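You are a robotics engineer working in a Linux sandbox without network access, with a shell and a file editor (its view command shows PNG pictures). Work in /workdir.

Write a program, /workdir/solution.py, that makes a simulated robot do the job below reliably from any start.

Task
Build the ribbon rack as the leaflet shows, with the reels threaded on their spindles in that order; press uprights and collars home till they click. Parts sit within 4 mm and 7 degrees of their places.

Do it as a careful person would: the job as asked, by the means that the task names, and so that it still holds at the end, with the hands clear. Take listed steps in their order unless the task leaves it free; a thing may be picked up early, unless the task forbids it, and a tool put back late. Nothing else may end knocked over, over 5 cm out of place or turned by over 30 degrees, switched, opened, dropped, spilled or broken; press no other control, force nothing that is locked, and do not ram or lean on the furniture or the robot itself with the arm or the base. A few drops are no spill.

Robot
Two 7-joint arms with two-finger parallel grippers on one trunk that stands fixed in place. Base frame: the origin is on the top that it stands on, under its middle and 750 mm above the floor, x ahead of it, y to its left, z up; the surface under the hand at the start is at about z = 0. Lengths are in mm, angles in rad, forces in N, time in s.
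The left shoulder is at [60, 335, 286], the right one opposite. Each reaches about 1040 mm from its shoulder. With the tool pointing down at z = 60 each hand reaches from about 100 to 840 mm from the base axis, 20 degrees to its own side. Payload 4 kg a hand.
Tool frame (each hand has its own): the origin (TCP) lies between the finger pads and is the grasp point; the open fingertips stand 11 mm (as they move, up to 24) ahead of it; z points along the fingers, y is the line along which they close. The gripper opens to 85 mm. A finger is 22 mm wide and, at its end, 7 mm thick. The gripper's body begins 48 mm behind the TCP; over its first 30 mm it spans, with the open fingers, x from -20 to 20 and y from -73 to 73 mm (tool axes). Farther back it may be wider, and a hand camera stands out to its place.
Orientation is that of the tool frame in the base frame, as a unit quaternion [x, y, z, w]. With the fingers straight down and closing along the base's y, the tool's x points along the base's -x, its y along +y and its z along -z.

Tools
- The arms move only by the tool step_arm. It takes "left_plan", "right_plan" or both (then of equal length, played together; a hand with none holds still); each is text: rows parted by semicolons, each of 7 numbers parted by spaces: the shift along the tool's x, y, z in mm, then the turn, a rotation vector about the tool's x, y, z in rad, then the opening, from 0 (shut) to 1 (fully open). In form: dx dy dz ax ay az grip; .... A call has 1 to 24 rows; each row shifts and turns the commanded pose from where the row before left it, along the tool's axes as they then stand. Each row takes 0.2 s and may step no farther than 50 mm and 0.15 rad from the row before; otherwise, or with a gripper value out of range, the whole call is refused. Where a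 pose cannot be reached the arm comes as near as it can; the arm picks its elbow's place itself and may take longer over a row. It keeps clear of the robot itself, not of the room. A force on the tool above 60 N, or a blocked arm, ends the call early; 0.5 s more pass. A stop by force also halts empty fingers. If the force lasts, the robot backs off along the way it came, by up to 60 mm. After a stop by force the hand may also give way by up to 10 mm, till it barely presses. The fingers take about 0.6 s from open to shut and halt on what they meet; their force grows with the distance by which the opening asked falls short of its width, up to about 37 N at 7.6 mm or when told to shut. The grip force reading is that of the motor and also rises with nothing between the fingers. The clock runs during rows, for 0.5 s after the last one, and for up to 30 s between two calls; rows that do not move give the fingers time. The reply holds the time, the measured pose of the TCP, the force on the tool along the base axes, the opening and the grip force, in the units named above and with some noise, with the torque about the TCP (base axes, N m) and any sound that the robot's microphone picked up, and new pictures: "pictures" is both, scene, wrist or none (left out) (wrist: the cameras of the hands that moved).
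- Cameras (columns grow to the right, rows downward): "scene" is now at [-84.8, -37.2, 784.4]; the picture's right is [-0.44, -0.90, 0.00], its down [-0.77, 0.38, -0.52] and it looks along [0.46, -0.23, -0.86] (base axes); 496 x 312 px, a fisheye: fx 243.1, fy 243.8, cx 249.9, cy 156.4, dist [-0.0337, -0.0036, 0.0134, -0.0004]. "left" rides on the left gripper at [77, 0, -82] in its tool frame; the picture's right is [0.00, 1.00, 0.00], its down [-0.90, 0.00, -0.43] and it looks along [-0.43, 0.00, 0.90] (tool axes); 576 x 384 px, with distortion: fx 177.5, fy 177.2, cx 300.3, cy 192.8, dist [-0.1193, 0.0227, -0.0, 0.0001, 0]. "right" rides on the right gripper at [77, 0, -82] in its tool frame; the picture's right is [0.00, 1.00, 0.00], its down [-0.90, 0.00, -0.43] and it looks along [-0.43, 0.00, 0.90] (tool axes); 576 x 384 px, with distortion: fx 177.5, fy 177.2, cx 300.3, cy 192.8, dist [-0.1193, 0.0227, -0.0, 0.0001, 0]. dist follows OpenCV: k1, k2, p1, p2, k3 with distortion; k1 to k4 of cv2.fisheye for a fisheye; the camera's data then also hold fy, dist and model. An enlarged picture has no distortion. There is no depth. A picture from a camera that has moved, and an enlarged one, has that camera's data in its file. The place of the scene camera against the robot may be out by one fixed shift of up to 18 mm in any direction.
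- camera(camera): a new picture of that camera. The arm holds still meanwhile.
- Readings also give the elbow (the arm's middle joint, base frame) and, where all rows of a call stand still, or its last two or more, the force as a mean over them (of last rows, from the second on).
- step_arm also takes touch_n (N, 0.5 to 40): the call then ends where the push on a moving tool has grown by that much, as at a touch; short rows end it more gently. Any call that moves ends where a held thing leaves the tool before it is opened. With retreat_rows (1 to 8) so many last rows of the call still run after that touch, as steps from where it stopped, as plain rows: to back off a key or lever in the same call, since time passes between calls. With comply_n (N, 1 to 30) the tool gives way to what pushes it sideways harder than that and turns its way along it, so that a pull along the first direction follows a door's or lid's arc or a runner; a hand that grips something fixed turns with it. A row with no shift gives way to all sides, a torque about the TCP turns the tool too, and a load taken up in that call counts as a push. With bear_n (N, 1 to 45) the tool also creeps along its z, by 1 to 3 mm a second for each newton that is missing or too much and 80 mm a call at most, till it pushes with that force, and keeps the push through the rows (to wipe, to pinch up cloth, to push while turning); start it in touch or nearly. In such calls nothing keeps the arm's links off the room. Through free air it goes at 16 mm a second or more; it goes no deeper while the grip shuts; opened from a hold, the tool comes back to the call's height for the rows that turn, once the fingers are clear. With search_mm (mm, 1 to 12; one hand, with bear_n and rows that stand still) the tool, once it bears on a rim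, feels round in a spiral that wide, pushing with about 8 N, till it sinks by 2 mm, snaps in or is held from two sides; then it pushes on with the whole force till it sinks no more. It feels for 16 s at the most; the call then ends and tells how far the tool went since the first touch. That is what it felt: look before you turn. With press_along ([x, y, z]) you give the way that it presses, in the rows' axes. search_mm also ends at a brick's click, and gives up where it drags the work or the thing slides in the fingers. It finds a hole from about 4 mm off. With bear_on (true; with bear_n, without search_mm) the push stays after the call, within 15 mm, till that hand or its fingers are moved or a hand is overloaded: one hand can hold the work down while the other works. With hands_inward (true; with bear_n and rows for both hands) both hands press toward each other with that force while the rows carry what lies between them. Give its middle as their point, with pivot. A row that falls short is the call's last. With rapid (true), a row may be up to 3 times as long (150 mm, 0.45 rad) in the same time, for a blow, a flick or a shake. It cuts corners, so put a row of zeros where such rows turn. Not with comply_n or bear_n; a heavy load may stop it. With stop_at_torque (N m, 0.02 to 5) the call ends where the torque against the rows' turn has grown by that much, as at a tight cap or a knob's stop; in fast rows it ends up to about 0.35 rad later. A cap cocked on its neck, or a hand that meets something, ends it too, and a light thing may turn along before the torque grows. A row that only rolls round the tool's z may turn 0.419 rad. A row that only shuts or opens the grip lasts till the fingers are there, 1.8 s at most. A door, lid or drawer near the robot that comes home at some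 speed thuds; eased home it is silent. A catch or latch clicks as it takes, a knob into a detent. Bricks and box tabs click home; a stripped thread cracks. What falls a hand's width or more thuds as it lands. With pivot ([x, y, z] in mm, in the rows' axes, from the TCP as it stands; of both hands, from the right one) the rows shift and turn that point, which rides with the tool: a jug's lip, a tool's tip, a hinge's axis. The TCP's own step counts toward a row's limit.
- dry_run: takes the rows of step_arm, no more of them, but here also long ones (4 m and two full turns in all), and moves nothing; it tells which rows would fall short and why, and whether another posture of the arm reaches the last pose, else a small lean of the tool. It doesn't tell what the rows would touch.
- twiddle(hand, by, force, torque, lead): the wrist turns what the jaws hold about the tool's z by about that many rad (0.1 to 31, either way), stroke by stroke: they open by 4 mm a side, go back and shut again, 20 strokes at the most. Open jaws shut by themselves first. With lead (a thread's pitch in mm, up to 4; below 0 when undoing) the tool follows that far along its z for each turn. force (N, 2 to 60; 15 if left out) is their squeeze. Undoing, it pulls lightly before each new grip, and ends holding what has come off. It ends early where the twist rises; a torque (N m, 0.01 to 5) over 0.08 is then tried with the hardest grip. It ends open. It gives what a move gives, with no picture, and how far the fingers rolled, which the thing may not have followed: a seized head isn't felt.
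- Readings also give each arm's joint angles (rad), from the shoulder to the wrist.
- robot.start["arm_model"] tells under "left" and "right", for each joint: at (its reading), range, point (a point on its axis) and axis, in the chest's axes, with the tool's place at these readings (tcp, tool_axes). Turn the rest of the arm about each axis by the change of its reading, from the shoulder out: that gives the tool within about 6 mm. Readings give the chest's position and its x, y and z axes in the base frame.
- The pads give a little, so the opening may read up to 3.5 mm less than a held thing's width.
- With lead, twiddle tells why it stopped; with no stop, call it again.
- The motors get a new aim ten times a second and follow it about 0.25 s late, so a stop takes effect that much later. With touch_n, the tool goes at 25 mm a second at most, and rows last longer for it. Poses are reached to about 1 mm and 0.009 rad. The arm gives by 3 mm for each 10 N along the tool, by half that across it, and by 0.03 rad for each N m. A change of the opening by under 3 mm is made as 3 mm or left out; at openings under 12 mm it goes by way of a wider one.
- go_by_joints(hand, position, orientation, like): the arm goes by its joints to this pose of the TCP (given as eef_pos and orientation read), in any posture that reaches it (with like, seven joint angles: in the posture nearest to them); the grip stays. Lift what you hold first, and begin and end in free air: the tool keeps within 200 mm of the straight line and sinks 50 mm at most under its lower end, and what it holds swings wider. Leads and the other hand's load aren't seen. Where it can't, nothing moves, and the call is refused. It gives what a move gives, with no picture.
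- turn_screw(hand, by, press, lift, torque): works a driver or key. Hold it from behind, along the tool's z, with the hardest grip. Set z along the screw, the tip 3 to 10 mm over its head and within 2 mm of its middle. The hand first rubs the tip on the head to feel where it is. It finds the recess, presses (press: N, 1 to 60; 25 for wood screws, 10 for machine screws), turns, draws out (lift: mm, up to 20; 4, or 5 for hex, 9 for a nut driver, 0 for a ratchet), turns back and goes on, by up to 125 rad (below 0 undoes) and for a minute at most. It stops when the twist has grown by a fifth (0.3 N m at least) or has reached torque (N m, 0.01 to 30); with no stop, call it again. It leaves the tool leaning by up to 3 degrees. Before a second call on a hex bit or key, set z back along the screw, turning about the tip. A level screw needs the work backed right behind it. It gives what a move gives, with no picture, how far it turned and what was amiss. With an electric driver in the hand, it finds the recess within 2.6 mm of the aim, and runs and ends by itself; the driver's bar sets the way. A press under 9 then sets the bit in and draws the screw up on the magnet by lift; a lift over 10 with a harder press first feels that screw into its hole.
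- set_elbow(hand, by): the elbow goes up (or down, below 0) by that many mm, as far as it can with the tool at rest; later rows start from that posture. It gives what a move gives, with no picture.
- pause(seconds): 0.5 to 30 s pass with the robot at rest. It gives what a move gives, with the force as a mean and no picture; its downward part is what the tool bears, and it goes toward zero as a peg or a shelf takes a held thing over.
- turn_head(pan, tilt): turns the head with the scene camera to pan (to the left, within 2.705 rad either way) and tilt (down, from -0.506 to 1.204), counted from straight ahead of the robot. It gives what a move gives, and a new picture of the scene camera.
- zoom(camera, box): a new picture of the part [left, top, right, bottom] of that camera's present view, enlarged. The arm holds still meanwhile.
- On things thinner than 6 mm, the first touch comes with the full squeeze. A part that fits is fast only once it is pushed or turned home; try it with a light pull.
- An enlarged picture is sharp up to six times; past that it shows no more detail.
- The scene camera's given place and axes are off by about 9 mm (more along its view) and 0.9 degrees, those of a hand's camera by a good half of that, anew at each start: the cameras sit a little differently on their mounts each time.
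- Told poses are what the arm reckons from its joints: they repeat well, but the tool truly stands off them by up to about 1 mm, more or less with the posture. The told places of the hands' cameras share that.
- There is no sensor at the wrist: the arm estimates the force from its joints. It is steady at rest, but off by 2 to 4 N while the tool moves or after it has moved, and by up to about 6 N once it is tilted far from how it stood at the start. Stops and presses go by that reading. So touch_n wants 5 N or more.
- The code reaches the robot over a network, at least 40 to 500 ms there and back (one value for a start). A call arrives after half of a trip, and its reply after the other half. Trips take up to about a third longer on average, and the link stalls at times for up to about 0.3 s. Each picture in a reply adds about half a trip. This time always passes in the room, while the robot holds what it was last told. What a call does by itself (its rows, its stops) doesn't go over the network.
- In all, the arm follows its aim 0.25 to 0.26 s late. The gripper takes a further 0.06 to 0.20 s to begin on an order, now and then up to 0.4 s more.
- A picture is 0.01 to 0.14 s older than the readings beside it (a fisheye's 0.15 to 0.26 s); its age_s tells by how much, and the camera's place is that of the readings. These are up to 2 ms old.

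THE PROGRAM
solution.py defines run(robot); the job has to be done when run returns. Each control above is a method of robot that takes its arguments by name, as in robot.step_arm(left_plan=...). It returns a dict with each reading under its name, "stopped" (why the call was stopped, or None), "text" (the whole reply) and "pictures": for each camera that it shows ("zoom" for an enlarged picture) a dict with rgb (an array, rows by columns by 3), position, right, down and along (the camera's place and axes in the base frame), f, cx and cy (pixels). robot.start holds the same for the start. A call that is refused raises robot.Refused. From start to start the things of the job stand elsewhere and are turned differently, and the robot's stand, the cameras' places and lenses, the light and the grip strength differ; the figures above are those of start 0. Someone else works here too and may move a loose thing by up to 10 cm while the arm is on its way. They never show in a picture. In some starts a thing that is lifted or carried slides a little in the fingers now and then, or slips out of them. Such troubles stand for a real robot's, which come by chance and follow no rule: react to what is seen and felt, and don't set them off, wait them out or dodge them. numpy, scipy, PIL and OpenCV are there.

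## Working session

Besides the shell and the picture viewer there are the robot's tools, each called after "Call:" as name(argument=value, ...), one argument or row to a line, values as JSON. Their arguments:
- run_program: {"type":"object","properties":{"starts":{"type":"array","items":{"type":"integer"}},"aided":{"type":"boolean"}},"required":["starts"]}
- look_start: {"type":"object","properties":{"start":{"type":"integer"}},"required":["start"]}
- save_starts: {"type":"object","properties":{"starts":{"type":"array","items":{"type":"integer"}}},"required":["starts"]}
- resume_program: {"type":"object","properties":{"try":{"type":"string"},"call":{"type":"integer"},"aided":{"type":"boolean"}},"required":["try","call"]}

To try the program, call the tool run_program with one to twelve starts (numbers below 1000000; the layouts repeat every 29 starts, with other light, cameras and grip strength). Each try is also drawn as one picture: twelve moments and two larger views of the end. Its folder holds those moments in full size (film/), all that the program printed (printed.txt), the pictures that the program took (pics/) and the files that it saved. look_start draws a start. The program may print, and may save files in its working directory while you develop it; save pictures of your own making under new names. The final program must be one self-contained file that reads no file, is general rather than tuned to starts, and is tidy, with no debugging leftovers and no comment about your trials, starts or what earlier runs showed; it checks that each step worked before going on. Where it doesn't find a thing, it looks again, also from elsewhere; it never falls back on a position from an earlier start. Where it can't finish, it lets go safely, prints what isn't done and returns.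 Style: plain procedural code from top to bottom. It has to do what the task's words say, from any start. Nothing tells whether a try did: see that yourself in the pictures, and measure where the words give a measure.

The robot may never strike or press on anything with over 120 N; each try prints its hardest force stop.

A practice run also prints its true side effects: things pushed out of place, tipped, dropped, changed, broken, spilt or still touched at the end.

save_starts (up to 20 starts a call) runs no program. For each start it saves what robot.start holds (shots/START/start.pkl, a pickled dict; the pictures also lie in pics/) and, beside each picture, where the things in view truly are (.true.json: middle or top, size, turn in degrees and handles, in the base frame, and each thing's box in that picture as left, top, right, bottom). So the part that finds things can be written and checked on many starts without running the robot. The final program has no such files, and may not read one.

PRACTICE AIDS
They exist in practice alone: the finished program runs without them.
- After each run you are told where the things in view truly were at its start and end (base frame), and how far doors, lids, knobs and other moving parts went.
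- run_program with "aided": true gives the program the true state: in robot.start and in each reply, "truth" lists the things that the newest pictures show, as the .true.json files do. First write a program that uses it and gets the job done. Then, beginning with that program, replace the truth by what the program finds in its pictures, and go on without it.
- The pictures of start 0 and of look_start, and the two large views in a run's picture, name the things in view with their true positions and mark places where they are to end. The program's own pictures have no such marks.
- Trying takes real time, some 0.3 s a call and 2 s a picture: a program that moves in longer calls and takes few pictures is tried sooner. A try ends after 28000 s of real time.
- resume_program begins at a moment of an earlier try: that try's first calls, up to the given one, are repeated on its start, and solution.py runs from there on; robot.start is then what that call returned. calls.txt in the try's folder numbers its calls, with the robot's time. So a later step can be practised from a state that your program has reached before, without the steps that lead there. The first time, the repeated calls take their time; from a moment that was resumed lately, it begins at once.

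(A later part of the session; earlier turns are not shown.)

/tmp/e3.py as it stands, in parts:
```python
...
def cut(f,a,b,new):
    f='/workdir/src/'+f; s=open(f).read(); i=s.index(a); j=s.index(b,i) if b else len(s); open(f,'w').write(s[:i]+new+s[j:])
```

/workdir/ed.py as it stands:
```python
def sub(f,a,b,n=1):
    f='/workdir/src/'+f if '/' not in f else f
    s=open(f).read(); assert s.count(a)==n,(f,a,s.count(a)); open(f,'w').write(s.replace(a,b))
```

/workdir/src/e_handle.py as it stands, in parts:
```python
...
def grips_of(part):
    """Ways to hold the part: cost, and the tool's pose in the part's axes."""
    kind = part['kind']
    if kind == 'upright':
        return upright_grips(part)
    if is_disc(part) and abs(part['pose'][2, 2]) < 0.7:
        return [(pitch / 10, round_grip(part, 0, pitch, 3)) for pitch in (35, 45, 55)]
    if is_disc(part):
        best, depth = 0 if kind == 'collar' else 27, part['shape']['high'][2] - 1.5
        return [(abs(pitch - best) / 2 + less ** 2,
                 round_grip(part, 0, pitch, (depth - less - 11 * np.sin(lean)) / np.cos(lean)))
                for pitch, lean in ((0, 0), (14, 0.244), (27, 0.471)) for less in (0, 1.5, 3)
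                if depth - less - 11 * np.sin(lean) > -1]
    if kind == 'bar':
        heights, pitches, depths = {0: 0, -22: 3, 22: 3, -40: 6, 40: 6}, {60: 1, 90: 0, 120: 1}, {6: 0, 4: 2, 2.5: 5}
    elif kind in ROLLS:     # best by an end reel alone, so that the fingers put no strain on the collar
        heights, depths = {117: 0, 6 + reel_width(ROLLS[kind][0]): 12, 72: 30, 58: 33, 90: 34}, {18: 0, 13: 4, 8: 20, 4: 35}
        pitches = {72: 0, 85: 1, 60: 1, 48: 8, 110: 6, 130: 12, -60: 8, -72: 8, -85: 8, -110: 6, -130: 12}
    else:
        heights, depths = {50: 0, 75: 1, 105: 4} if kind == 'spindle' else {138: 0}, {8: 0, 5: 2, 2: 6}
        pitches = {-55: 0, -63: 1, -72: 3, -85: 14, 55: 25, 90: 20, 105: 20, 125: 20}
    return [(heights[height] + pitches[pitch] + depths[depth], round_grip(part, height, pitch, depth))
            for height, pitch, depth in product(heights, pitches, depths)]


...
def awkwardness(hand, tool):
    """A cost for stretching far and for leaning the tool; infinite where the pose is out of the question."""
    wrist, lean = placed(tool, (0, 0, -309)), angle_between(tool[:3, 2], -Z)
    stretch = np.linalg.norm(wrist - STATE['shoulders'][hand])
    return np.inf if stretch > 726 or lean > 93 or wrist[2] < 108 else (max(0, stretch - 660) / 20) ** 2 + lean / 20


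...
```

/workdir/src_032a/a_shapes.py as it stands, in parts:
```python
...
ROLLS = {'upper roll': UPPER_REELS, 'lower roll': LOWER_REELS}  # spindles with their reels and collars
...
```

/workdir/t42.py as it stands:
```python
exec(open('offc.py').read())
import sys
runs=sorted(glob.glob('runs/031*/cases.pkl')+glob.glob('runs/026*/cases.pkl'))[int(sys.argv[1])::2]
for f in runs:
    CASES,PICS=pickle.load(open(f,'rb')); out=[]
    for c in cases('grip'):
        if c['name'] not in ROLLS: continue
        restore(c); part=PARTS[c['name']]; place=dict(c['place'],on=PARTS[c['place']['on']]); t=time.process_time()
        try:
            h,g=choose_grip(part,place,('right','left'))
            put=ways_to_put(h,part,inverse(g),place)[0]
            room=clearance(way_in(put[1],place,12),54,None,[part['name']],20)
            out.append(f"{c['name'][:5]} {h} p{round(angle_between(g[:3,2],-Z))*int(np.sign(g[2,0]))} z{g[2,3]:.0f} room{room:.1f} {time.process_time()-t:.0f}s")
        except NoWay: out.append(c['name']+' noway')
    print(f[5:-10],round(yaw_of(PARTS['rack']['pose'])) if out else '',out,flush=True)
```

View /tmp/m.png

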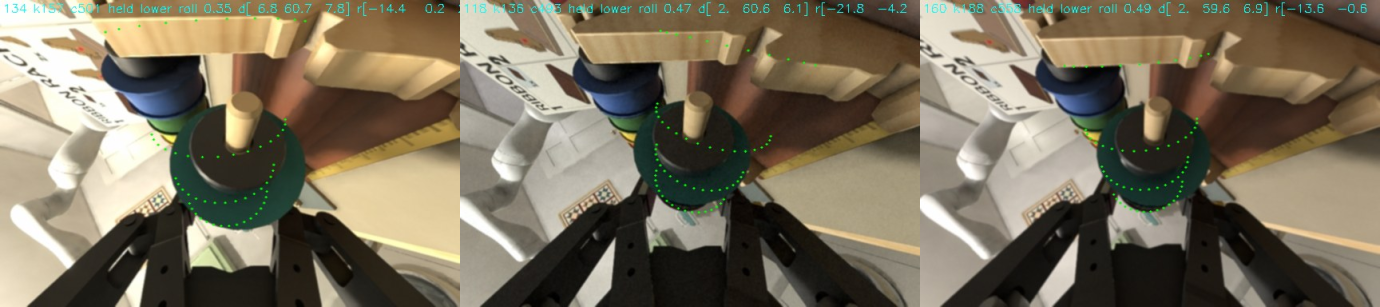

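```bash
cd /workdir; python3 - <<'E'
exec(open('/tmp/e3.py').read())
cut('e_handle.py',"    elif kind in ROLLS:","    else:\n        heights, depths = {50","""    elif kind in ROLLS:     # best by the last reel alone, so that the fingers put no strain on the collar
        heights, depths = {116.5: 0, 72: 25, 58: 28, 90: 29}, {18: 0, 14: 3, 10: 8, 7: 22, 4: 35}
        pitches = {72: 0, 85: 0, 60: 3, 48: 8, 100: 4, 115: 7, 130: 12, -72: 8, -85: 8, -110: 6, -130: 12}
""")
sub('e_handle.py',"stretch > 726 or lean > 93 or wrist[2] < 108","stretch > 726 or lean > 90 or wrist[2] < 108")
E
python3 t42.py 0 > /tmp/a0 & python3 t42.py 1 > /tmp/a1; wait; cat /tmp/a0 /tmp/a1 | cut -c5-; python3 mk.py dev.py
```

```text
start34 96 ['upper right p85 z117 room6.9 1s', 'lower left p72 z120 room2.3 13s', 'lower left p85 z117 room5.4 5s']
start41 94 ['upper right p85 z117 room6.9 1s', 'lower right p-85 z117 room5.1 5s']
start43 88 ['upper right p85 z117 room6.9 1s']
start45 91 ['upper right p85 z117 room6.9 1s', 'lower left p-72 z120 room2.3 15s']
start47 -174 ['upper right p72 z117 room6.7 1s', 'lower right p85 z117 room5.5 3s']
start53 -95 ['upper right p85 z117 room6.9 2s', 'lower right p85 z117 room5.1 4s']
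start116 103 ['upper right p85 z117 room6.9 1s']
start121 95 ['upper right p85 z117 room6.9 1s', 'lower left p72 z120 room2.3 17s']
start126 85 ['upper right p85 z117 room6.9 1s', 'lower left p48 z65 room7.1 21s']
start130 87 ['upper right p85 z117 room6.9 1s', 'lower left p85 z117 room3.7 14s']
start133 87 ['upper right p85 z117 room6.9 1s', 'lower left p60 z77 room6.9 19s']
start137 84 ['upper right p85 z117 room6.9 1s', 'lower left p72 z120 room2.3 21s']
start36 84 ['upper right p85 z117 room6.9 1s', 'lower right p85 z117 room5.5 3s']
start42 91 ['upper right p85 z117 room6.9 1s', 'lower left p72 z120 room2.3 12s']
start44 98 ['upper right p85 z117 room6.9 1s', 'lower left p85 z117 room5.0 5s']
start46 87 ['upper right p85 z117 room6.9 1s', 'lower left p60 z77 room6.5 15s']
start48 99 ['upper right p85 z117 room6.9 1s', 'lower left p85 z117 room5.5 4s']
start66 -169 ['upper right p72 z117 room6.7 1s', 'lower right p85 z117 room5.5 3s']
start119 176 ['upper right p72 z117 room6.7 1s', 'lower right p85 z117 room5.5 3s']
start124  []
start128 93 ['upper right p85 z117 room6.9 1s', 'lower right p85 z117 room5.1 4s']
start132 91 ['upper right p85 z117 room6.9 1s', 'lower left p-72 z120 room2.3 19s']
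start135 100 ['upper right p85 z117 room6.9 1s', 'lower left p85 z118 room5.2 14s']
start138 86 ['upper right p85 z117 room6.9 1s', 'lower left p60 z75 room5.4 23s']
2443 lines ['a_shapes.py', 'b_motion.py', 'c_vision.py', 'd_look.py', 'da_survey.py', 'db_search.py', 'e_handle.py', 'f_steps.py', 'g_main.py', 'z_dev.py']
```

```bash
cd /workdir; python3 - <<'E'
exec(open('/tmp/e3.py').read())
sub('e_handle.py',"{116.5: 0, 72: 25, 58: 28, 90: 29}, {18: 0, 14: 3, 10: 8, 7: 22, 4: 35}","{116.5: 0, 72: 18, 58: 21, 90: 22}, {18: 0, 14: 4, 10: 9, 7: 22, 4: 35}")
sub('e_handle.py',"{72: 0, 85: 0, 60: 3, 48: 8, 100: 4, 115: 7, 130: 12, -72: 8, -85: 8, -110: 6, -130: 12}","{72: 1, 80: 0, 86: 0, 60: 3, 48: 8, 110: 6, 130: 12, -70: 8, -82: 8, -110: 6, -130: 12}")
E
python3 t42.py 0 > /tmp/a0 & python3 t42.py 1 > /tmp/a1; wait; cat /tmp/a0 /tmp/a1 | cut -c5-; python3 mk.py dev.py
```

```text
start34 96 ['upper right p86 z117 room6.9 1s', 'lower left p72 z120 room2.3 22s', 'lower left p80 z118 room4.2 7s']
start41 94 ['upper right p80 z117 room6.9 1s', 'lower right p86 z117 room5.2 5s']
start43 88 ['upper right p80 z117 room6.9 1s']
start45 91 ['upper right p80 z117 room6.9 1s', 'lower left p80 z118 room4.2 11s']
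start47 -174 ['upper right p80 z117 room6.9 1s', 'lower right p86 z117 room5.8 4s']
start53 -95 ['upper right p80 z117 room6.9 2s', 'lower right p86 z117 room5.2 5s']
start116 103 ['upper right p80 z117 room6.9 1s']
start121 95 ['upper right p80 z117 room6.9 1s', 'lower left p72 z120 room2.3 21s']
start126 85 ['upper right p80 z117 room6.9 1s', 'lower left p48 z65 room7.1 25s']
start130 87 ['upper right p86 z117 room6.9 1s', 'lower left p80 z118 room4.2 12s']
start133 87 ['upper right p80 z117 room6.9 1s', 'lower left p60 z77 room6.9 23s']
start137 84 ['upper right p80 z117 room6.9 1s', 'lower left p60 z77 room5.8 26s']
start36 84 ['upper right p80 z117 room6.9 1s', 'lower right p86 z117 room5.6 4s']
start42 91 ['upper right p80 z117 room6.9 1s', 'lower left p72 z120 room2.3 20s']
start44 98 ['upper right p80 z117 room6.9 1s', 'lower left p86 z117 room5.1 12s']
start46 87 ['upper right p80 z117 room6.9 1s', 'lower left p60 z77 room6.5 21s']
start48 99 ['upper right p80 z117 room6.9 1s', 'lower left p80 z118 room4.2 12s']
start66 -169 ['upper right p80 z117 room6.9 1s', 'lower right p86 z117 room5.8 4s']
start119 176 ['upper right p80 z117 room6.9 1s', 'lower right p86 z117 room5.8 4s']
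start124  []
start128 93 ['upper right p80 z117 room6.9 1s', 'lower right p86 z117 room5.2 4s']
start132 91 ['upper right p80 z117 room6.9 1s', 'lower left p80 z118 room4.2 11s']
start135 100 ['upper right p80 z117 room6.9 1s', 'lower left p80 z118 room4.2 12s']
start138 86 ['upper right p80 z117 room6.9 1s', 'lower left p80 z118 room4.2 17s']
2443 lines ['a_shapes.py', 'b_motion.py', 'c_vision.py', 'd_look.py', 'da_survey.py', 'db_search.py', 'e_handle.py', 'f_steps.py', 'g_main.py', 'z_dev.py']
```

Call:
run_program(
  starts=[7,9,8,0,14,5,13,21,45,53,12,2],
)

```text
start 7: the program ran to its end; ended at 931 s after 473 calls; force stops 0; side effects: none; picture: runs/033_start7/film.png
truly, at the start (base frame, mm): ribbon rack base middle [467.0, -95.0, 12.0], turned 83.0 degrees; reel spindle middle [595.0, -422.0, 19.0], turned 33.0 degrees; narrow ribbon reel middle [454.0, 160.0, 18.0], turned 90.0 degrees; narrow ribbon reel middle [707.0, 254.0, 10.0], turned 139.0 degrees; narrow ribbon reel middle [540.0, 74.0, 18.0], turned 90.0 degrees; narrow ribbon reel middle [411.0, 249.0, 17.0], turned -47.0 degrees; narrow ribbon reel middle [705.0, 146.0, 10.0], turned 77.0 degrees; reel spindle middle [480.0, -265.0, 84.0], turned 90.0 degrees; wide ribbon reel middle [432.0, 74.0, 21.0], turned -126.0 degrees; wide ribbon reel middle [548.0, 258.0, 21.0], turned 37.0 degrees; wide ribbon reel middle [678.0, -178.0, 13.0], turned 172.0 degrees; wide ribbon reel middle [613.0, 152.0, 21.0], turned -114.0 degrees; guide bar middle [650.0, -360.0, 24.0], turned 90.0 degrees; rack upright middle [483.0, -455.0, 69.0], turned 90.0 degrees; rack upright middle [483.0, -395.0, 69.0], turned 90.0 degrees; spindle collar middle [704.0, -409.0, 5.0],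 turned -6.0 degrees
truly, at the end (base frame, mm): ribbon rack base middle [467.0, -94.0, 12.0], turned 84.0 degrees; reel spindle middle [478.0, -96.0, 69.0], turned 174.0 degrees; narrow ribbon reel middle [411.0, -131.0, 118.0], turned -6.0 degrees; narrow ribbon reel middle [413.0, -111.0, 118.0], turned 174.0 degrees; narrow ribbon reel middle [416.0, -92.0, 118.0], turned -6.0 degrees; narrow ribbon reel middle [418.0, -72.0, 118.0], turned -6.0 degrees; narrow ribbon reel middle [420.0, -50.0, 118.0], turned 174.0 degrees; reel spindle middle [416.0, -88.0, 119.0], turned -6.0 degrees; wide ribbon reel middle [474.0, -136.0, 68.0], turned 174.0 degrees; wide ribbon reel middle [476.0, -112.0, 68.0], turned -6.0 degrees; wide ribbon reel middle [479.0, -87.0, 68.0], turned 174.0 degrees; wide ribbon reel middle [482.0, -61.0, 68.0], turned -7.0 degrees; guide bar middle [525.0, -101.0, 50.0], turned 84.0 degrees; rack upright middle [460.0, -160.0, 72.0], turned 84.0 degrees; rack upright middle [474.0, -29.0, 72.0], turned 84.0 degrees; spindle collar middle [484.0, -42.0, 69.0], turned -6.0 degrees
The rack is built.
cpu 67

start 9: the program ran to its end; ended at 1527 s after 716 calls; force stops 0; side effects: none; picture: runs/033_start9/film.png
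truly, at the start (base frame, mm): ribbon rack base middle [512.0, -105.0, 12.0], turned 99.0 degrees; reel spindle middle [701.0, -370.0, 13.0], turned 96.0 degrees; narrow ribbon reel middle [454.0, 160.0, 18.0], turned 90.0 degrees; narrow ribbon reel middle [626.0, 246.0, 18.0], turned 90.0 degrees; narrow ribbon reel middle [540.0, 74.0, 18.0], turned 90.0 degrees; narrow ribbon reel middle [454.0, 246.0, 18.0], turned 90.0 degrees; narrow ribbon reel middle [711.0, 150.0, 10.0], turned -179.0 degrees; reel spindle middle [484.0, -268.0, 84.0], turned 87.0 degrees; wide ribbon reel middle [388.0, 71.0, 16.0], turned 110.0 degrees; wide ribbon reel middle [526.0, 183.0, 21.0], turned 176.0 degrees; wide ribbon reel middle [688.0, -58.0, 13.0], turned -59.0 degrees; wide ribbon reel middle [607.0, 160.0, 21.0], turned -83.0 degrees; guide bar middle [653.0, -449.0, 13.0], turned 27.0 degrees; rack upright middle [478.0, -458.0, 69.0], turned 87.0 degrees; rack upright middle [481.0, -398.0, 69.0], turned 87.0 degrees; spindle collar middle [606.0, -407.0, 13.0], turned -80.0 degrees
truly, at the end (base frame, mm): ribbon rack base middle [511.0, -104.0, 12.0], turned 99.0 degrees; reel spindle middle [521.0, -103.0, 69.0], turned -171.0 degrees; narrow ribbon reel middle [467.0, -155.0, 118.0], turned -171.0 degrees; narrow ribbon reel middle [464.0, -135.0, 118.0], turned -171.0 degrees; narrow ribbon reel middle [461.0, -115.0, 118.0], turned -171.0 degrees; narrow ribbon reel middle [457.0, -96.0, 118.0], turned -171.0 degrees; narrow ribbon reel middle [454.0, -74.0, 118.0], turned -171.0 degrees; reel spindle middle [460.0, -112.0, 119.0], turned -171.0 degrees; wide ribbon reel middle [528.0, -143.0, 68.0], turned 9.0 degrees; wide ribbon reel middle [524.0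, -118.0, 68.0], turned 9.0 degrees; wide ribbon reel middle [520.0, -94.0, 68.0], turned -171.0 degrees; wide ribbon reel middle [516.0, -68.0, 68.0], turned -172.0 degrees; guide bar middle [568.0, -94.0, 50.0], turned 99.0 degrees; rack upright middle [520.0, -169.0, 72.0], turned 99.0 degrees; rack upright middle [500.0, -39.0, 72.0], turned 99.0 degrees; spindle collar middle [513.0, -50.0, 69.0], turned -171.0 degrees
Looking again: the spindle 1 is not to be seen.
Looking again: the spindle 1 is not to be seen.
Looking again: the spindle 1 is not where it was.
Looking again: there is no way to carry the lower roll.
The rack is built.
cpu 203

start 8: the program ran to its end; ended at 1199 s after 567 calls; force stops 0; side effects: none; picture: runs/033_start8/film.png
truly, at the start (base frame, mm): ribbon rack base middle [536.0, -64.0, 12.0], turned -169.0 degrees; reel spindle middle [594.0, -390.0, 14.0], turned -160.0 degrees; narrow ribbon reel middle [396.0, 197.0, 15.0], turned -90.0 degrees; narrow ribbon reel middle [626.0, 296.0, 18.0], turned 90.0 degrees; narrow ribbon reel middle [540.0, 124.0, 18.0], turned 90.0 degrees; narrow ribbon reel middle [454.0, 296.0, 18.0], turned 90.0 degrees; narrow ribbon reel middle [688.0, 199.0, 14.0], turned 106.0 degrees; reel spindle middle [480.0, -215.0, 84.0], turned 90.0 degrees; wide ribbon reel middle [398.0, 91.0, 17.0], turned -75.0 degrees; wide ribbon reel middle [540.0, 296.0, 21.0], turned 90.0 degrees; wide ribbon reel middle [705.0, -96.0, 13.0], turned 12.0 degrees; wide ribbon reel middle [547.0, 199.0, 21.0], turned -74.0 degrees; guide bar middle [442.0, -457.0, 8.0], turned 167.0 degrees; rack upright middle [483.0, -405.0, 69.0], turned 90.0 degrees; rack upright middle [483.0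, -345.0, 69.0], turned 90.0 degrees; spindle collar middle [692.0, -398.0, 9.0], turned 72.0 degrees
truly, at the end (base frame, mm): ribbon rack base middle [537.0, -65.0, 12.0], turned -169.0 degrees; reel spindle middle [535.0, -53.0, 69.0], turned -79.0 degrees; narrow ribbon reel middle [589.0, -106.0, 118.0], turned 101.0 degrees; narrow ribbon reel middle [570.0, -111.0, 118.0], turned 101.0 degrees; narrow ribbon reel middle [550.0, -115.0, 118.0], turned 101.0 degrees; narrow ribbon reel middle [530.0, -119.0, 118.0], turned 101.0 degrees; narrow ribbon reel middle [509.0, -123.0, 118.0], turned 101.0 degrees; reel spindle middle [547.0, -115.0, 119.0], turned 101.0 degrees; wide ribbon reel middle [575.0, -45.0, 68.0], turned 101.0 degrees; wide ribbon reel middle [550.0, -50.0, 68.0], turned -79.0 degrees; wide ribbon reel middle [526.0, -56.0, 68.0], turned 101.0 degrees; wide ribbon reel middle [500.0, -61.0, 68.0], turned 101.0 degrees; guide bar middle [525.0, -8.0, 50.0], turned -169.0 degrees; rack upright middle [601.0, -52.0, 72.0], turned -168.0 degrees; rack upright middle [472.0, -79.0, 72.0], turned -169.0 degrees; spindle collar middle [482.0, -64.0, 69.0], turned -79.0 degrees
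Looking again: the collar 1 slipped out.
The rack is built.
cpu 84

start 0: the program ran to its end; ended at 1153 s after 578 calls; force stops 0; side effects: none; picture: runs/033_start0/film.png
truly, at the start (base frame, mm): ribbon rack base middle [455.0, -42.0, 12.0], turned 103.0 degrees; reel spindle middle [561.0, -292.0, 19.0], turned 32.0 degrees; narrow ribbon reel middle [454.0, 210.0, 18.0], turned 90.0 degrees; narrow ribbon reel middle [626.0, 296.0, 18.0], turned 90.0 degrees; narrow ribbon reel middle [540.0, 124.0, 18.0], turned 90.0 degrees; narrow ribbon reel middle [454.0, 296.0, 18.0], turned 90.0 degrees; narrow ribbon reel middle [658.0, 217.0, 18.0], turned 83.0 degrees; reel spindle middle [480.0, -215.0, 84.0], turned 90.0 degrees; wide ribbon reel middle [422.0, 124.0, 21.0], turned 167.0 degrees; wide ribbon reel middle [540.0, 296.0, 21.0], turned 90.0 degrees; wide ribbon reel middle [664.0, 16.0, 13.0], turned 145.0 degrees; wide ribbon reel middle [540.0, 210.0, 21.0], turned 90.0 degrees; guide bar middle [650.0, -310.0, 24.0], turned 90.0 degrees; rack upright middle [483.0, -405.0, 69.0], turned 90.0 degrees; rack upright middle [483.0, -345.0, 69.0], turned 90.0 degrees; spindle collar middle [608.0, -401.0, 13.0], turned -90.0 degrees
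truly, at the end (base frame, mm): ribbon rack base middle [455.0, -41.0, 12.0], turned 102.0 degrees; reel spindle middle [466.0, -39.0, 69.0], turned -168.0 degrees; narrow ribbon reel middle [412.0, -94.0, 118.0], turned 12.0 degrees; narrow ribbon reel middle [408.0, -74.0, 118.0], turned 12.0 degrees; narrow ribbon reel middle [404.0, -55.0, 118.0], turned 12.0 degrees; narrow ribbon reel middle [400.0, -35.0, 118.0], turned 12.0 degrees; narrow ribbon reel middle [395.0, -14.0, 118.0], turned 13.0 degrees; reel spindle middle [403.0, -51.0, 119.0], turned 12.0 degrees; wide ribbon reel middle [475.0, -79.0, 68.0], turned 12.0 degrees; wide ribbon reel middle [470.0, -55.0, 68.0], turned 12.0 degrees; wide ribbon reel middle [464.0, -30.0, 68.0], turned 12.0 degrees; wide ribbon reel middle [459.0, -5.0, 68.0], turned 11.0 degrees; guide bar middle [512.0, -28.0, 50.0], turned 103.0 degrees; rack upright middle [468.0, -106.0, 72.0], turned 102.0 degrees; rack upright middle [440.0, 23.0, 72.0], turned 102.0 degrees; spindle collar middle [392.0, 1.0, 119.0], turned -168.0 degrees
Looking again: the red slipped out.
The rack is built.
cpu 88

start 14: the program ran to its end; ended at 1017 s after 563 calls; force stops 0; side effects: none; picture: runs/033_start14/film.png
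truly, at the start (base frame, mm): ribbon rack base middle [483.0, -33.0, 12.0], turned 88.0 degrees; reel spindle middle [426.0, -463.0, 20.0], turned 126.0 degrees; narrow ribbon reel middle [384.0, 205.0, 10.0], turned -108.0 degrees; narrow ribbon reel middle [626.0, 296.0, 18.0], turned 90.0 degrees; narrow ribbon reel middle [527.0, 139.0, 18.0], turned -97.0 degrees; narrow ribbon reel middle [454.0, 296.0, 18.0], turned 90.0 degrees; narrow ribbon reel middle [626.0, 210.0, 18.0], turned 90.0 degrees; reel spindle middle [480.0, -215.0, 84.0], turned 90.0 degrees; wide ribbon reel middle [454.0, 124.0, 21.0], turned 90.0 degrees; wide ribbon reel middle [540.0, 296.0, 21.0], turned 90.0 degrees; wide ribbon reel middle [678.0, -26.0, 13.0], turned 121.0 degrees; wide ribbon reel middle [540.0, 210.0, 21.0], turned 90.0 degrees; guide bar middle [652.0, -384.0, 13.0], turned 41.0 degrees; rack upright middle [483.0, -405.0, 69.0], turned 90.0 degrees; rack upright middle [483.0, -345.0, 69.0], turned 90.0 degrees; spindle collar middle [714.0, -370.0, 5.0], turned -172.0 degrees
truly, at the end (base frame, mm): ribbon rack base middle [483.0, -33.0, 12.0], turned 88.0 degrees; reel spindle middle [495.0, -33.0, 69.0], turned -2.0 degrees; narrow ribbon reel middle [431.0, -74.0, 118.0], turned -2.0 degrees; narrow ribbon reel middle [431.0, -54.0, 118.0], turned -2.0 degrees; narrow ribbon reel middle [432.0, -34.0, 118.0], turned 178.0 degrees; narrow ribbon reel middle [433.0, -14.0, 118.0], turned -2.0 degrees; narrow ribbon reel middle [434.0, 8.0, 118.0], turned -2.0 degrees; reel spindle middle [432.0, -30.0, 119.0], turned -2.0 degrees; wide ribbon reel middle [493.0, -73.0, 68.0], turned -2.0 degrees; wide ribbon reel middle [494.0, -48.0, 68.0], turned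 -2.0 degrees; wide ribbon reel middle [495.0, -23.0, 68.0], turned -2.0 degrees; wide ribbon reel middle [495.0, 2.0, 68.0], turned -2.0 degrees; guide bar middle [542.0, -36.0, 50.0], turned 88.0 degrees; rack upright middle [480.0, -99.0, 72.0], turned 87.0 degrees; rack upright middle [485.0, 33.0, 72.0], turned 88.0 degrees; spindle collar middle [496.0, 21.0, 69.0], turned -2.0 degrees
Looking again: the upright 1 slipped out.
The rack is built.
cpu 95

start 5: the program ran to its end; ended at 1236 s after 588 calls; force stops 0; side effects: none; picture: runs/033_start5/film.png
truly, at the start (base frame, mm): ribbon rack base middle [527.0, -53.0, 12.0], turned 95.0 degrees; reel spindle middle [548.0, -268.0, 19.0], turned -164.0 degrees; narrow ribbon reel middle [444.0, 200.0, 18.0], turned 166.0 degrees; narrow ribbon reel middle [708.0, 213.0, 10.0], turned 0.0 degrees; narrow ribbon reel middle [540.0, 124.0, 18.0], turned 90.0 degrees; narrow ribbon reel middle [454.0, 314.0, 18.0], turned -73.0 degrees; narrow ribbon reel middle [626.0, 210.0, 18.0], turned 90.0 degrees; reel spindle middle [480.0, -215.0, 84.0], turned 90.0 degrees; wide ribbon reel middle [450.0, 104.0, 21.0], turned 82.0 degrees; wide ribbon reel middle [582.0, 309.0, 21.0], turned 123.0 degrees; wide ribbon reel middle [675.0, -113.0, 13.0], turned -18.0 degrees; wide ribbon reel middle [540.0, 210.0, 21.0], turned 90.0 degrees; guide bar middle [690.0, -320.0, 8.0], turned -88.0 degrees; rack upright middle [483.0, -405.0, 69.0], turned 90.0 degrees; rack upright middle [483.0, -345.0, 69.0], turned 90.0 degrees; spindle collar middle [610.0, -417.0, 13.0], turned -9.0 degrees
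truly, at the end (base frame, mm): ribbon rack base middle [526.0, -52.0, 12.0], turned 96.0 degrees; reel spindle middle [538.0, -50.0, 69.0], turned -174.0 degrees; narrow ribbon reel middle [479.0, -100.0, 118.0], turned -174.0 degrees; narrow ribbon reel middle [476.0, -80.0, 118.0], turned 6.0 degrees; narrow ribbon reel middle [475.0, -60.0, 118.0], turned -174.0 degrees; narrow ribbon reel middle [473.0, -40.0, 118.0], turned 6.0 degrees; narrow ribbon reel middle [471.0, -19.0, 118.0], turned -174.0 degrees; reel spindle middle [474.0, -57.0, 119.0], turned -174.0 degrees; wide ribbon reel middle [542.0, -91.0, 68.0], turned 6.0 degrees; wide ribbon reel middle [540.0, -66.0, 68.0], turned 6.0 degrees; wide ribbon reel middle [537.0, -41.0, 68.0], turned -174.0 degrees; wide ribbon reel middle [535.0, -15.0, 68.0], turned 6.0 degrees; guide bar middle [585.0, -46.0, 50.0], turned -84.0 degrees; rack upright middle [532.0, -118.0, 72.0], turned 96.0 degrees; rack upright middle [519.0, 14.0, 72.0], turned 95.0 degrees; spindle collar middle [533.0, 3.0, 69.0], turned -174.0 degrees
Looking again: the fingers missed the blue.
Looking again: the bar is not where it was.
The rack is built.
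cpu 114

start 13: the program ran to its end; ended at 1112 s after 587 calls; force stops 0; side effects: none; picture: runs/033_start13/film.png
truly, at the start (base frame, mm): ribbon rack base middle [524.0, -63.0, 12.0], turned 91.0 degrees; reel spindle middle [626.0, -377.0, 19.0], turned 35.0 degrees; narrow ribbon reel middle [398.0, 207.0, 15.0], turned 1.0 degrees; narrow ribbon reel middle [626.0, 296.0, 18.0], turned 90.0 degrees; narrow ribbon reel middle [540.0, 124.0, 18.0], turned 90.0 degrees; narrow ribbon reel middle [388.0, 291.0, 10.0], turned -169.0 degrees; narrow ribbon reel middle [708.0, 269.0, 10.0], turned -75.0 degrees; reel spindle middle [480.0, -215.0, 84.0], turned 90.0 degrees; wide ribbon reel middle [388.0, 119.0, 16.0], turned -48.0 degrees; wide ribbon reel middle [540.0, 296.0, 21.0], turned 90.0 degrees; wide ribbon reel middle [619.0, 92.0, 21.0], turned -67.0 degrees; wide ribbon reel middle [538.0, 222.0, 21.0], turned -158.0 degrees; guide bar middle [608.0, -447.0, 12.0], turned -10.0 degrees; rack upright middle [483.0, -405.0, 69.0], turned 90.0 degrees; rack upright middle [483.0, -345.0, 69.0], turned 90.0 degrees; spindle collar middle [613.0, -296.0, 13.0], turned -115.0 degrees
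truly, at the end (base frame, mm): ribbon rack base middle [522.0, -63.0, 12.0], turned 91.0 degrees; reel spindle middle [533.0, -64.0, 69.0], turned 1.0 degrees; narrow ribbon reel middle [471.0, -107.0, 118.0], turned 1.0 degrees; narrow ribbon reel middle [471.0, -87.0, 118.0], turned 1.0 degrees; narrow ribbon reel middle [471.0, -67.0, 118.0], turned 1.0 degrees; narrow ribbon reel middle [470.0, -47.0, 118.0], turned -179.0 degrees; narrow ribbon reel middle [469.0, -26.0, 118.0], turned -179.0 degrees; reel spindle middle [470.0, -64.0, 119.0], turned 1.0 degrees; wide ribbon reel middle [534.0, -105.0, 68.0], turned -179.0 degrees; wide ribbon reel middle [534.0, -80.0, 68.0], turned 1.0 degrees; wide ribbon reel middle [533.0, -55.0, 68.0], turned -179.0 degrees; wide ribbon reel middle [533.0, -28.0, 68.0], turned 0.0 degrees; guide bar middle [581.0, -63.0, 50.0], turned -89.0 degrees; rack upright middle [523.0, -129.0, 72.0], turned 91.0 degrees; rack upright middle [521.0, 3.0, 72.0], turned 91.0 degrees; spindle collar middle [532.0, -10.0, 69.0], turned -179.0 degrees
Looking again: the upper roll slipped out.
Looking again: there is no way to carry the lower roll.
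The rack is built.
cpu 111

start 21: the program ran to its end; ended at 1090 s after 551 calls; force stops 0; side effects: none; picture: runs/033_start21/film.png
truly, at the start (base frame, mm): ribbon rack base middle [499.0, -56.0, 12.0], turned 85.0 degrees; reel spindle middle [534.0, -282.0, 27.0], turned -128.0 degrees; narrow ribbon reel middle [391.0, 214.0, 14.0], turned -55.0 degrees; narrow ribbon reel middle [697.0, 195.0, 10.0], turned -1.0 degrees; narrow ribbon reel middle [526.0, 161.0, 18.0], turned -39.0 degrees; narrow ribbon reel middle [465.0, 304.0, 18.0], turned 96.0 degrees; narrow ribbon reel middle [691.0, 308.0, 14.0], turned -90.0 degrees; reel spindle middle [503.0, -221.0, 30.0], turned -112.0 degrees; wide ribbon reel middle [433.0, 110.0, 21.0], turned 150.0 degrees; wide ribbon reel middle [540.0, 296.0, 21.0], turned 90.0 degrees; wide ribbon reel middle [651.0, -35.0, 13.0], turned -176.0 degrees; wide ribbon reel middle [618.0, 201.0, 21.0], turned 30.0 degrees; guide bar middle [653.0, -345.0, 13.0], turned 18.0 degrees; rack upright middle [483.0, -405.0, 69.0], turned 90.0 degrees; rack upright middle [483.0, -345.0, 69.0], turned 90.0 degrees; spindle collar middle [412.0, -442.0, 10.0], turned -180.0 degrees
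truly, at the end (base frame, mm): ribbon rack base middle [498.0, -56.0, 12.0], turned 85.0 degrees; reel spindle middle [447.0, -51.0, 119.0], turned 175.0 degrees; narrow ribbon reel middle [443.0, -94.0, 118.0], turned -5.0 degrees; narrow ribbon reel middle [445.0, -74.0, 118.0], turned -5.0 degrees; narrow ribbon reel middle [447.0, -54.0, 118.0], turned -5.0 degrees; narrow ribbon reel middle [448.0, -34.0, 118.0], turned 175.0 degrees; narrow ribbon reel middle [450.0, -14.0, 118.0], turned -5.0 degrees; reel spindle middle [510.0, -56.0, 69.0], turned -5.0 degrees; wide ribbon reel middle [506.0, -97.0, 68.0], turned -5.0 degrees; wide ribbon reel middle [508.0, -71.0, 68.0], turned -5.0 degrees; wide ribbon reel middle [511.0, -46.0, 68.0], turned -5.0 degrees; wide ribbon reel middle [513.0, -20.0, 68.0], turned 175.0 degrees; guide bar middle [556.0, -60.0, 50.0], turned 85.0 degrees; rack upright middle [492.0, -121.0, 72.0], turned 85.0 degrees; rack upright middle [503.0, 10.0, 72.0], turned 85.0 degrees; spindle collar middle [514.0, -3.0, 69.0], turned -5.0 degrees
The rack is built.
cpu 107

start 45: the program ran to its end; ended at 1057 s after 556 calls; force stops 0; side effects: none; picture: runs/033_start45/film.png
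truly, at the start (base frame, mm): ribbon rack base middle [512.0, -29.0, 12.0], turned 91.0 degrees; reel spindle middle [480.0, -275.0, 84.0], turned 90.0 degrees; narrow ribbon reel middle [454.0, 210.0, 18.0], turned 90.0 degrees; narrow ribbon reel middle [626.0, 296.0, 18.0], turned 90.0 degrees; narrow ribbon reel middle [540.0, 124.0, 18.0], turned 90.0 degrees; narrow ribbon reel middle [454.0, 296.0, 18.0], turned 90.0 degrees; narrow ribbon reel middle [625.0, 190.0, 18.0], turned -69.0 degrees; reel spindle middle [510.0, -215.0, 29.0], turned -133.0 degrees; wide ribbon reel middle [376.0, 257.0, 13.0], turned -144.0 degrees; wide ribbon reel middle [540.0, 296.0, 21.0], turned 90.0 degrees; wide ribbon reel middle [664.0, -31.0, 13.0], turned 178.0 degrees; wide ribbon reel middle [540.0, 210.0, 21.0], turned 90.0 degrees; guide bar middle [676.0, -360.0, 12.0], turned -55.0 degrees; rack upright middle [483.0, -405.0, 69.0], turned 90.0 degrees; rack upright middle [483.0, -345.0, 69.0], turned 90.0 degrees; spindle collar middle [604.0, -437.0, 12.0], turned -174.0 degrees
truly, at the end (base frame, mm): ribbon rack base middle [512.0, -29.0, 12.0], turned 90.0 degrees; reel spindle middle [461.0, -28.0, 119.0], turned -180.0 degrees; narrow ribbon reel middle [461.0, -71.0, 118.0], turned -180.0 degrees; narrow ribbon reel middle [461.0, -51.0, 118.0], turned -180.0 degrees; narrow ribbon reel middle [461.0, -31.0, 118.0], turned -180.0 degrees; narrow ribbon reel middle [461.0, -11.0, 118.0], turned -180.0 degrees; narrow ribbon reel middle [461.0, 10.0, 118.0], turned -1.0 degrees; reel spindle middle [523.0, -28.0, 69.0], turned 0.0 degrees; wide ribbon reel middle [524.0, -69.0, 68.0], turned -180.0 degrees; wide ribbon reel middle [524.0, -44.0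, 68.0], turned 0.0 degrees; wide ribbon reel middle [523.0, -19.0, 68.0], turned 0.0 degrees; wide ribbon reel middle [523.0, 8.0, 68.0], turned 0.0 degrees; guide bar middle [571.0, -30.0, 50.0], turned -90.0 degrees; rack upright middle [512.0, -95.0, 72.0], turned 90.0 degrees; rack upright middle [511.0, 37.0, 72.0], turned 90.0 degrees; spindle collar middle [523.0, 26.0, 69.0], turned 0.0 degrees
Looking again: the blue slipped out.
The rack is built.
cpu 102

start 53: the program ran to its end; ended at 1185 s after 665 calls; force stops 0; side effects: none; picture: runs/033_start53/film.png
truly, at the start (base frame, mm): ribbon rack base middle [482.0, -68.0, 12.0], turned -95.0 degrees; reel spindle middle [480.0, -275.0, 84.0], turned 90.0 degrees; narrow ribbon reel middle [394.0, 204.0, 14.0], turned -158.0 degrees; narrow ribbon reel middle [681.0, 291.0, 15.0], turned 22.0 degrees; narrow ribbon reel middle [540.0, 124.0, 18.0], turned 90.0 degrees; narrow ribbon reel middle [454.0, 296.0, 18.0], turned 90.0 degrees; narrow ribbon reel middle [626.0, 210.0, 18.0], turned 90.0 degrees; reel spindle middle [480.0, -215.0, 84.0], turned 90.0 degrees; wide ribbon reel middle [408.0, 101.0, 19.0], turned -122.0 degrees; wide ribbon reel middle [583.0, 288.0, 21.0], turned 119.0 degrees; wide ribbon reel middle [636.0, -18.0, 13.0], turned 80.0 degrees; wide ribbon reel middle [540.0, 210.0, 21.0], turned 90.0 degrees; guide bar middle [598.0, -366.0, 14.0], turned -80.0 degrees; rack upright middle [483.0, -405.0, 69.0], turned 90.0 degrees; rack upright middle [483.0, -345.0, 69.0], turned 90.0 degrees; spindle collar middle [663.0, -320.0, 13.0], turned 61.0 degrees
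truly, at the end (base frame, mm): ribbon rack base middle [482.0, -68.0, 12.0], turned -95.0 degrees; reel spindle middle [534.0, -73.0, 119.0], turned -5.0 degrees; narrow ribbon reel middle [538.0, -30.0, 118.0], turned 175.0 degrees; narrow ribbon reel middle [536.0, -50.0, 118.0], turned -5.0 degrees; narrow ribbon reel middle [534.0, -70.0, 118.0], turned -5.0 degrees; narrow ribbon reel middle [533.0, -90.0, 118.0], turned -5.0 degrees; narrow ribbon reel middle [531.0, -111.0, 118.0], turned -5.0 degrees; reel spindle middle [471.0, -68.0, 69.0], turned -5.0 degrees; wide ribbon reel middle [475.0, -27.0, 68.0], turned 175.0 degrees; wide ribbon reel middle [473.0, -52.0, 68.0], turned -5.0 degrees; wide ribbon reel middle [471.0, -77.0, 68.0], turned -5.0 degrees; wide ribbon reel middle [468.0, -103.0, 68.0], turned -6.0 degrees; guide bar middle [424.0, -62.0, 50.0], turned -95.0 degrees; rack upright middle [489.0, -2.0, 72.0], turned -95.0 degrees; rack upright middle [477.0, -134.0, 72.0], turned -95.0 degrees; spindle collar middle [467.0, -121.0, 69.0], turned 174.0 degrees
Looking again: something is in the way of the yellow.
Looking again: the white slipped out.
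Looking again: the bar is not where it was.
Looking again: the bar slipped out.
The rack is built.
cpu 116

start 12: the program ran to its end; ended at 1753 s after 977 calls; force stops 0; side effects: none; picture: runs/033_start12/film.png
truly, at the start (base frame, mm): ribbon rack base middle [458.0, -66.0, 12.0], turned 93.0 degrees; reel spindle middle [695.0, -340.0, 15.0], turned 116.0 degrees; narrow ribbon reel middle [454.0, 210.0, 18.0], turned 90.0 degrees; narrow ribbon reel middle [626.0, 296.0, 18.0], turned 90.0 degrees; narrow ribbon reel middle [540.0, 124.0, 18.0], turned 90.0 degrees; narrow ribbon reel middle [420.0, 292.0, 18.0], turned -178.0 degrees; narrow ribbon reel middle [676.0, 218.0, 16.0], turned 82.0 degrees; reel spindle middle [480.0, -215.0, 84.0], turned 90.0 degrees; wide ribbon reel middle [454.0, 124.0, 21.0], turned 90.0 degrees; wide ribbon reel middle [540.0, 296.0, 21.0], turned 90.0 degrees; wide ribbon reel middle [635.0, 14.0, 13.0], turned 99.0 degrees; wide ribbon reel middle [540.0, 210.0, 21.0], turned 90.0 degrees; guide bar middle [580.0, -407.0, 19.0], turned 143.0 degrees; rack upright middle [483.0, -405.0, 69.0], turned 90.0 degrees; rack upright middle [483.0, -345.0, 69.0], turned 90.0 degrees; spindle collar middle [596.0, -302.0, 13.0], turned -120.0 degrees
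truly, at the end (base frame, mm): ribbon rack base middle [455.0, -66.0, 12.0], turned 94.0 degrees; reel spindle middle [282.0, -338.0, 22.0], turned -126.0 degrees; narrow ribbon reel middle [406.0, -112.0, 118.0], turned 4.0 degrees; narrow ribbon reel middle [405.0, -92.0, 118.0], turned 4.0 degrees; narrow ribbon reel middle [404.0, -72.0, 118.0], turned 4.0 degrees; narrow ribbon reel middle [403.0, -52.0, 118.0], turned -176.0 degrees; narrow ribbon reel middle [401.0, -30.0, 118.0], turned 4.0 degrees; reel spindle middle [403.0, -68.0, 119.0], turned 4.0 degrees; wide ribbon reel middle [276.0, -298.0, 27.0], turned 9.0 degrees; wide ribbon reel middle [264.0, -326.0, 27.0], turned 14.0 degrees; wide ribbon reel middle [272.0, -351.0, 31.0], turned 14.0 degrees; wide ribbon reel middle [247.0, -382.0, 26.0], turned 1.0 degrees; guide bar middle [581.0, -408.0, 19.0], turned 143.0 degrees; rack upright middle [459.0, -132.0, 72.0], turned 94.0 degrees; rack upright middle [451.0, -1.0, 72.0], turned 94.0 degrees; spindle collar middle [400.0, -15.0, 119.0], turned -176.0 degrees
Looking again: the lower roll slipped out.
Looking again: the lower roll is not to be seen.
Looking again: the lower roll is not to be seen.
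Looking again: the lower roll is not to be seen.
Looking again: the lower roll is not to be seen.
Looking again: the lower roll is not to be seen.
Looking again: the lower roll is not to be seen.
Looking again: the lower roll is not to be seen.
Looking again: the lower roll is not to be seen.
Stopped, because the lower roll is not to be seen. Not done: threading and laying in the lower roll, laying in the bar, the last look.
cpu 133

start 2: the program ran to its end; ended at 1250 s after 613 calls; force stops 0; side effects: none; picture: runs/033_start2/film.png
truly, at the start (base frame, mm): ribbon rack base middle [480.0, -55.0, 12.0], turned 87.0 degrees; reel spindle middle [483.0, -278.0, 84.0], turned 90.0 degrees; narrow ribbon reel middle [418.0, 223.0, 18.0], turned 0.0 degrees; narrow ribbon reel middle [626.0, 296.0, 18.0], turned 90.0 degrees; narrow ribbon reel middle [566.0, 130.0, 18.0], turned -71.0 degrees; narrow ribbon reel middle [404.0, 307.0, 16.0], turned 39.0 degrees; narrow ribbon reel middle [631.0, 228.0, 18.0], turned 1.0 degrees; reel spindle middle [483.0, -218.0, 84.0], turned 90.0 degrees; wide ribbon reel middle [373.0, 128.0, 13.0], turned 95.0 degrees; wide ribbon reel middle [540.0, 296.0, 21.0], turned 90.0 degrees; wide ribbon reel middle [668.0, 69.0, 17.0], turned -163.0 degrees; wide ribbon reel middle [540.0, 210.0, 21.0], turned 90.0 degrees; guide bar middle [638.0, -388.0, 14.0], turned 117.0 degrees; rack upright middle [487.0, -408.0, 69.0], turned 90.0 degrees; rack upright middle [487.0, -348.0, 69.0], turned 90.0 degrees; spindle collar middle [573.0, -282.0, 13.0], turned 90.0 degrees
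truly, at the end (base frame, mm): ribbon rack base middle [479.0, -55.0, 12.0], turned 87.0 degrees; reel spindle middle [428.0, -53.0, 119.0], turned 177.0 degrees; narrow ribbon reel middle [426.0, -96.0, 118.0], turned -3.0 degrees; narrow ribbon reel middle [427.0, -76.0, 118.0], turned 177.0 degrees; narrow ribbon reel middle [428.0, -56.0, 118.0], turned -3.0 degrees; narrow ribbon reel middle [429.0, -36.0, 118.0], turned -3.0 degrees; narrow ribbon reel middle [430.0, -15.0, 118.0], turned -3.0 degrees; reel spindle middle [490.0, -54.0, 69.0], turned 178.0 degrees; wide ribbon reel middle [488.0, -95.0, 68.0], turned -2.0 degrees; wide ribbon reel middle [489.0, -70.0, 68.0], turned -2.0 degrees; wide ribbon reel middle [490.0, -45.0, 68.0], turned -2.0 degrees; wide ribbon reel middle [491.0, -18.0, 68.0], turned -2.0 degrees; guide bar middle [537.0, -59.0, 50.0], turned 87.0 degrees; rack upright middle [475.0, -121.0, 72.0], turned 88.0 degrees; rack upright middle [481.0, 11.0, 72.0], turned 87.0 degrees; spindle collar middle [492.0, 0.0, 69.0], turned -2.0 degrees
Looking again: there is no way to carry the purple.
Looking again: the bar slipped out.
The rack is built.
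cpu 105
```

```bash
cd /workdir; cp -r src src_033; for r in 033_start12 033_start13; do echo == $r; n=$(grep -n "roll slipped" runs/$r/log.txt | head -1 | cut -d: -f1); sed -n "$((n-11)),$((n+1))p" runs/$r/log.txt | sed 's/ q\[[^]]*\]//; s/ e\[[^]]*\]//' | cut -c1-220 | grep -v "w6[56]"; tail -n +$n runs/$r/log.txt | grep " stock " | head -1 | cut -c1-400; done; n=$(grep -n "roll slipped" runs/033_start12/log.txt | head -1 | cut -d: -f1); tail -n +$n runs/033_start12/log.txt | grep -v '^  ' | grep -v "rest \(tray\|mat\|rack\|bar\|upper\)" | cut -c1-150 | head -30; ls runs/033_start12/film
```

```text
== 033_start12
[455 t805.7] grip case 134 lower roll right pitch 86 z 117 cpu 3.7
[459 t814.9] fit 117 k135 c459 rest tray 0.96 d[-2.  -1.2 -0. ] r[-0.  -0.   0.2] at [ 537.3 -311.    -0.4]
[459 t814.9] fit 118 k136 c459 rest lower roll 0.82 d[0.6 0.3 0. ] r[ 0.3  0.7 -0. ] at [ 478.5 -278.6    8.6]
  462 step_arm right 3r  t820.5 p[481.3, -288.3, 126.3] F[3.6, -0.6, 0.7] w54.0 
  463 step_arm right 6r  t822.3 p[480.2, -287.9, 155.7] F[4.7, -0.7, -2.1] w52.4 
  464 step_arm right 20r  t823.1 p[480.4, -288.5, 160.7] F[3.2, -1.1, 0.0] w50.4 stopped in row 1 (right hand): the held thing left the tool; the commanded pose is now the measured one
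[464 t823.1] TROUBLE the lower roll slipped out
  465 step_arm right 2r  t824.1 p[480.1, -288.4, 200.6] F[4.3, -2.2, 0.8] w50.4 
[512 t897.1] stock 155 LOST ['lower roll'] {'bar': ([580.0, -407.0, 19.0], 82), 'upper roll': ([404.0, -68.0, 119.0], 90)}
== 033_start13
  312 step_arm right 2r  t573.3 p[479.7, -275.4, 165.8] F[0.8, 0.6, 1.3] w11.6 
  313 step_arm right 2r  t574.4 p[479.1, -275.7, 196.1] F[1.4, -1.3, -0.2] w11.6 
[313 t574.4] grip case 103 upper roll right pitch 80 z 117 cpu 0.6
[316 t579.9] fit 92 k104 c316 rest tray 0.93 d[ 1.2 -1.3 -0. ] r[-0.  -0.   0.1] at [ 540.4 -311.2   -0. ]
[316 t579.9] fit 93 k105 c316 rest upper roll 0.90 d[-1.   1.2  0. ] r[ 0.5 -0.2  0. ] at [ 480.  -277.     8.8]
  319 step_arm right 3r  t585.7 p[479.5, -278.8, 125.6] F[-0.9, 3.2, -0.7] w52.0 
  320 step_arm right 6r  t587.3 p[479.2, -279.0, 152.8] F[0.2, 3.3, -2.4] w49.2 stopped in row 6 (right hand): the held thing left the tool; the commanded pose is now the measured one
[320 t587.3] TROUBLE the upper roll slipped out
  321 step_arm right 3r  t588.5 p[479.5, -279.3, 199.8] F[0.8, 3.8, -3.0] w49.2 
[346 t619.0] stock 119 LOST [] {'teal': ([537.0, 222.0, 21.0], 0), 'pink': ([539.0, 296.0, 21.0], 0), 'purple': ([388.0, 119.0, 17.0], 9), 'white': ([619.0, 93.0, 20.0], 0), 'spindle 1': ([626.0, -378.0, 19.0], 95), 'bar': ([608.0, -446.0, 12.0], 87), 'collar 2': ([612.0, -296.0, 13.0], 0), 'upper roll': ([480.0, -277.0, 83.0], 0)}
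[464 t823.1] TROUBLE the lower roll slipped out
[488 t853.4] look_round case 137 12
[488 t853.4] fit 124 k143 c488 rest lower roll 0.41 d[ 0.  0. -0.] r[ 3.2 -0.4 -0.1] at [ 478.5 -278.6    8.6]
[488 t853.4] fit 125 k144 c488 rest lower roll 0.33 d[-0.1  0.   0. ] r[ 0.9 -1.7 -0. ] at [ 478.4 -278.6    8.6]
[488 t853.4] fit 126 k145 c488 rest lower roll 0.22 d[0. 0. 0.] r[ 1.  -4.5  0. ] at [ 478.5 -278.6    8.6]
[496 t866.3] fit 127 k146 c496 fallen roll lower roll 0.29 d[0. 0. 0.] r[0. 0. 0.] at [ 475.1 -283.9   17.3]
[496 t866.3] colours [18.9]
[496 t866.3] fit 128 k147 c496 rest lower roll 0.36 d[-0.1  0.1 -0. ] r[ 1.6 -2.8 -0. ] at [ 478.4 -278.5    8.6]
[496 t866.3] fit 129 k148 c496 rest lower roll 0.26 d[ 0.1 -0.1  0. ] r[-2.2 -2.4  0.1] at [ 478.6 -278.7    8.6]
[496 t866.3] fit 130 k149 c496 rest lower roll 0.28 d[-0.  0. -0.] r[-0.3 -0.1  0. ] at [ 478.5 -278.6    8.6]
[504 t881.7] fit 131 k150 c504 fallen roll lower roll 0.32 d[0. 0. 0.] r[0. 0. 0.] at [ 487.  -138.3   71.7]
[504 t881.7] colours [20.2]
[504 t881.7] fit 132 k151 c504 rest lower roll 0.36 d[-0.7  1.  -0. ] r[-0.  -0.   0.1] at [ 470.4 -138.9   69.7]
[504 t881.7] fit 133 k152 c504 rest lower roll 0.33 d[-1.6  0.5 -0. ] r[-0. -0. -1.] at [ 469.5 -139.4   69.6]
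[504 t881.7] fit 134 k153 c504 rest lower roll 0.34 d[ 0.5 -0.   0. ] r[0.  0.  0.4] at [ 471.6 -139.9   69.7]
[512 t897.1] fit 135 k154 c512 fallen roll lower roll 0.36 d[0. 0. 0.] r[0. 0. 0.] at [ 453.  -293.8   49.8]
[512 t897.1] colours [18.6]
[512 t897.1] stock 155 LOST ['lower roll'] {'bar': ([580.0, -407.0, 19.0], 82), 'upper roll': ([404.0, -68.0, 119.0], 90)}
[512 t897.1] TROUBLE the lower roll is not to be seen
[541 t945.6] look_round case 156 12
[541 t945.6] fit 141 k162 c541 rest lower roll 0.28 d[0. 0. 0.] r[-0.4 -0.   0. ] at [ 478.5 -278.6    8.6]
[541 t945.6] fit 142 k163 c541 rest lower roll 0.33 d[ 0. -0. -0.] r[ 3.3  0.3 -0.1] at [ 478.5 -278.6    8.6]
[541 t945.6] fit 143 k164 c541 rest lower roll 0.30 d[-0.   0.1  0. ] r[-0.4 -0.   0. ] at [ 478.4 -278.6    8.6]
[550 t959.0] fit 144 k165 c550 fallen roll lower roll 0.29 d[0. 0. 0.] r[0. 0. 0.] at [ 474.8 -284.9   17.5]
[550 t959.0] colours [18.9]
[550 t959.0] fit 145 k166 c550 rest lower roll 0.35 d[0. 0. 0.] r[ 1.6 -2.9 -0. ] at [ 478.5 -278.6    8.6]
[550 t959.0] fit 146 k167 c550 rest lower roll 0.25 d[ 0.1 -0.1  0. ] r[-2.4 -2.6  0.1] at [ 478.6 -278.7    8.6]
[550 t959.0] fit 147 k168 c550 rest lower roll 0.31 d[-0.  0. -0.] r[-0.2 -0.4  0. ] at [ 478.4 -278.6    8.6]
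[558 t974.0] fit 148 k169 c558 fallen roll lower roll 0.31 d[0. 0. 0.] r[0. 0. 0.] at [ 471.9 -140.1   72.1]
[558 t974.0] colours [21.2]
00_0s.png
01_55s.png
02_104s.png
03_165s.png
04_261s.png
05_413s.png
06_636s.png
07_830s.png
08_1026s.png
09_1200s.png
10_1487s.png
11_1753s.png
```

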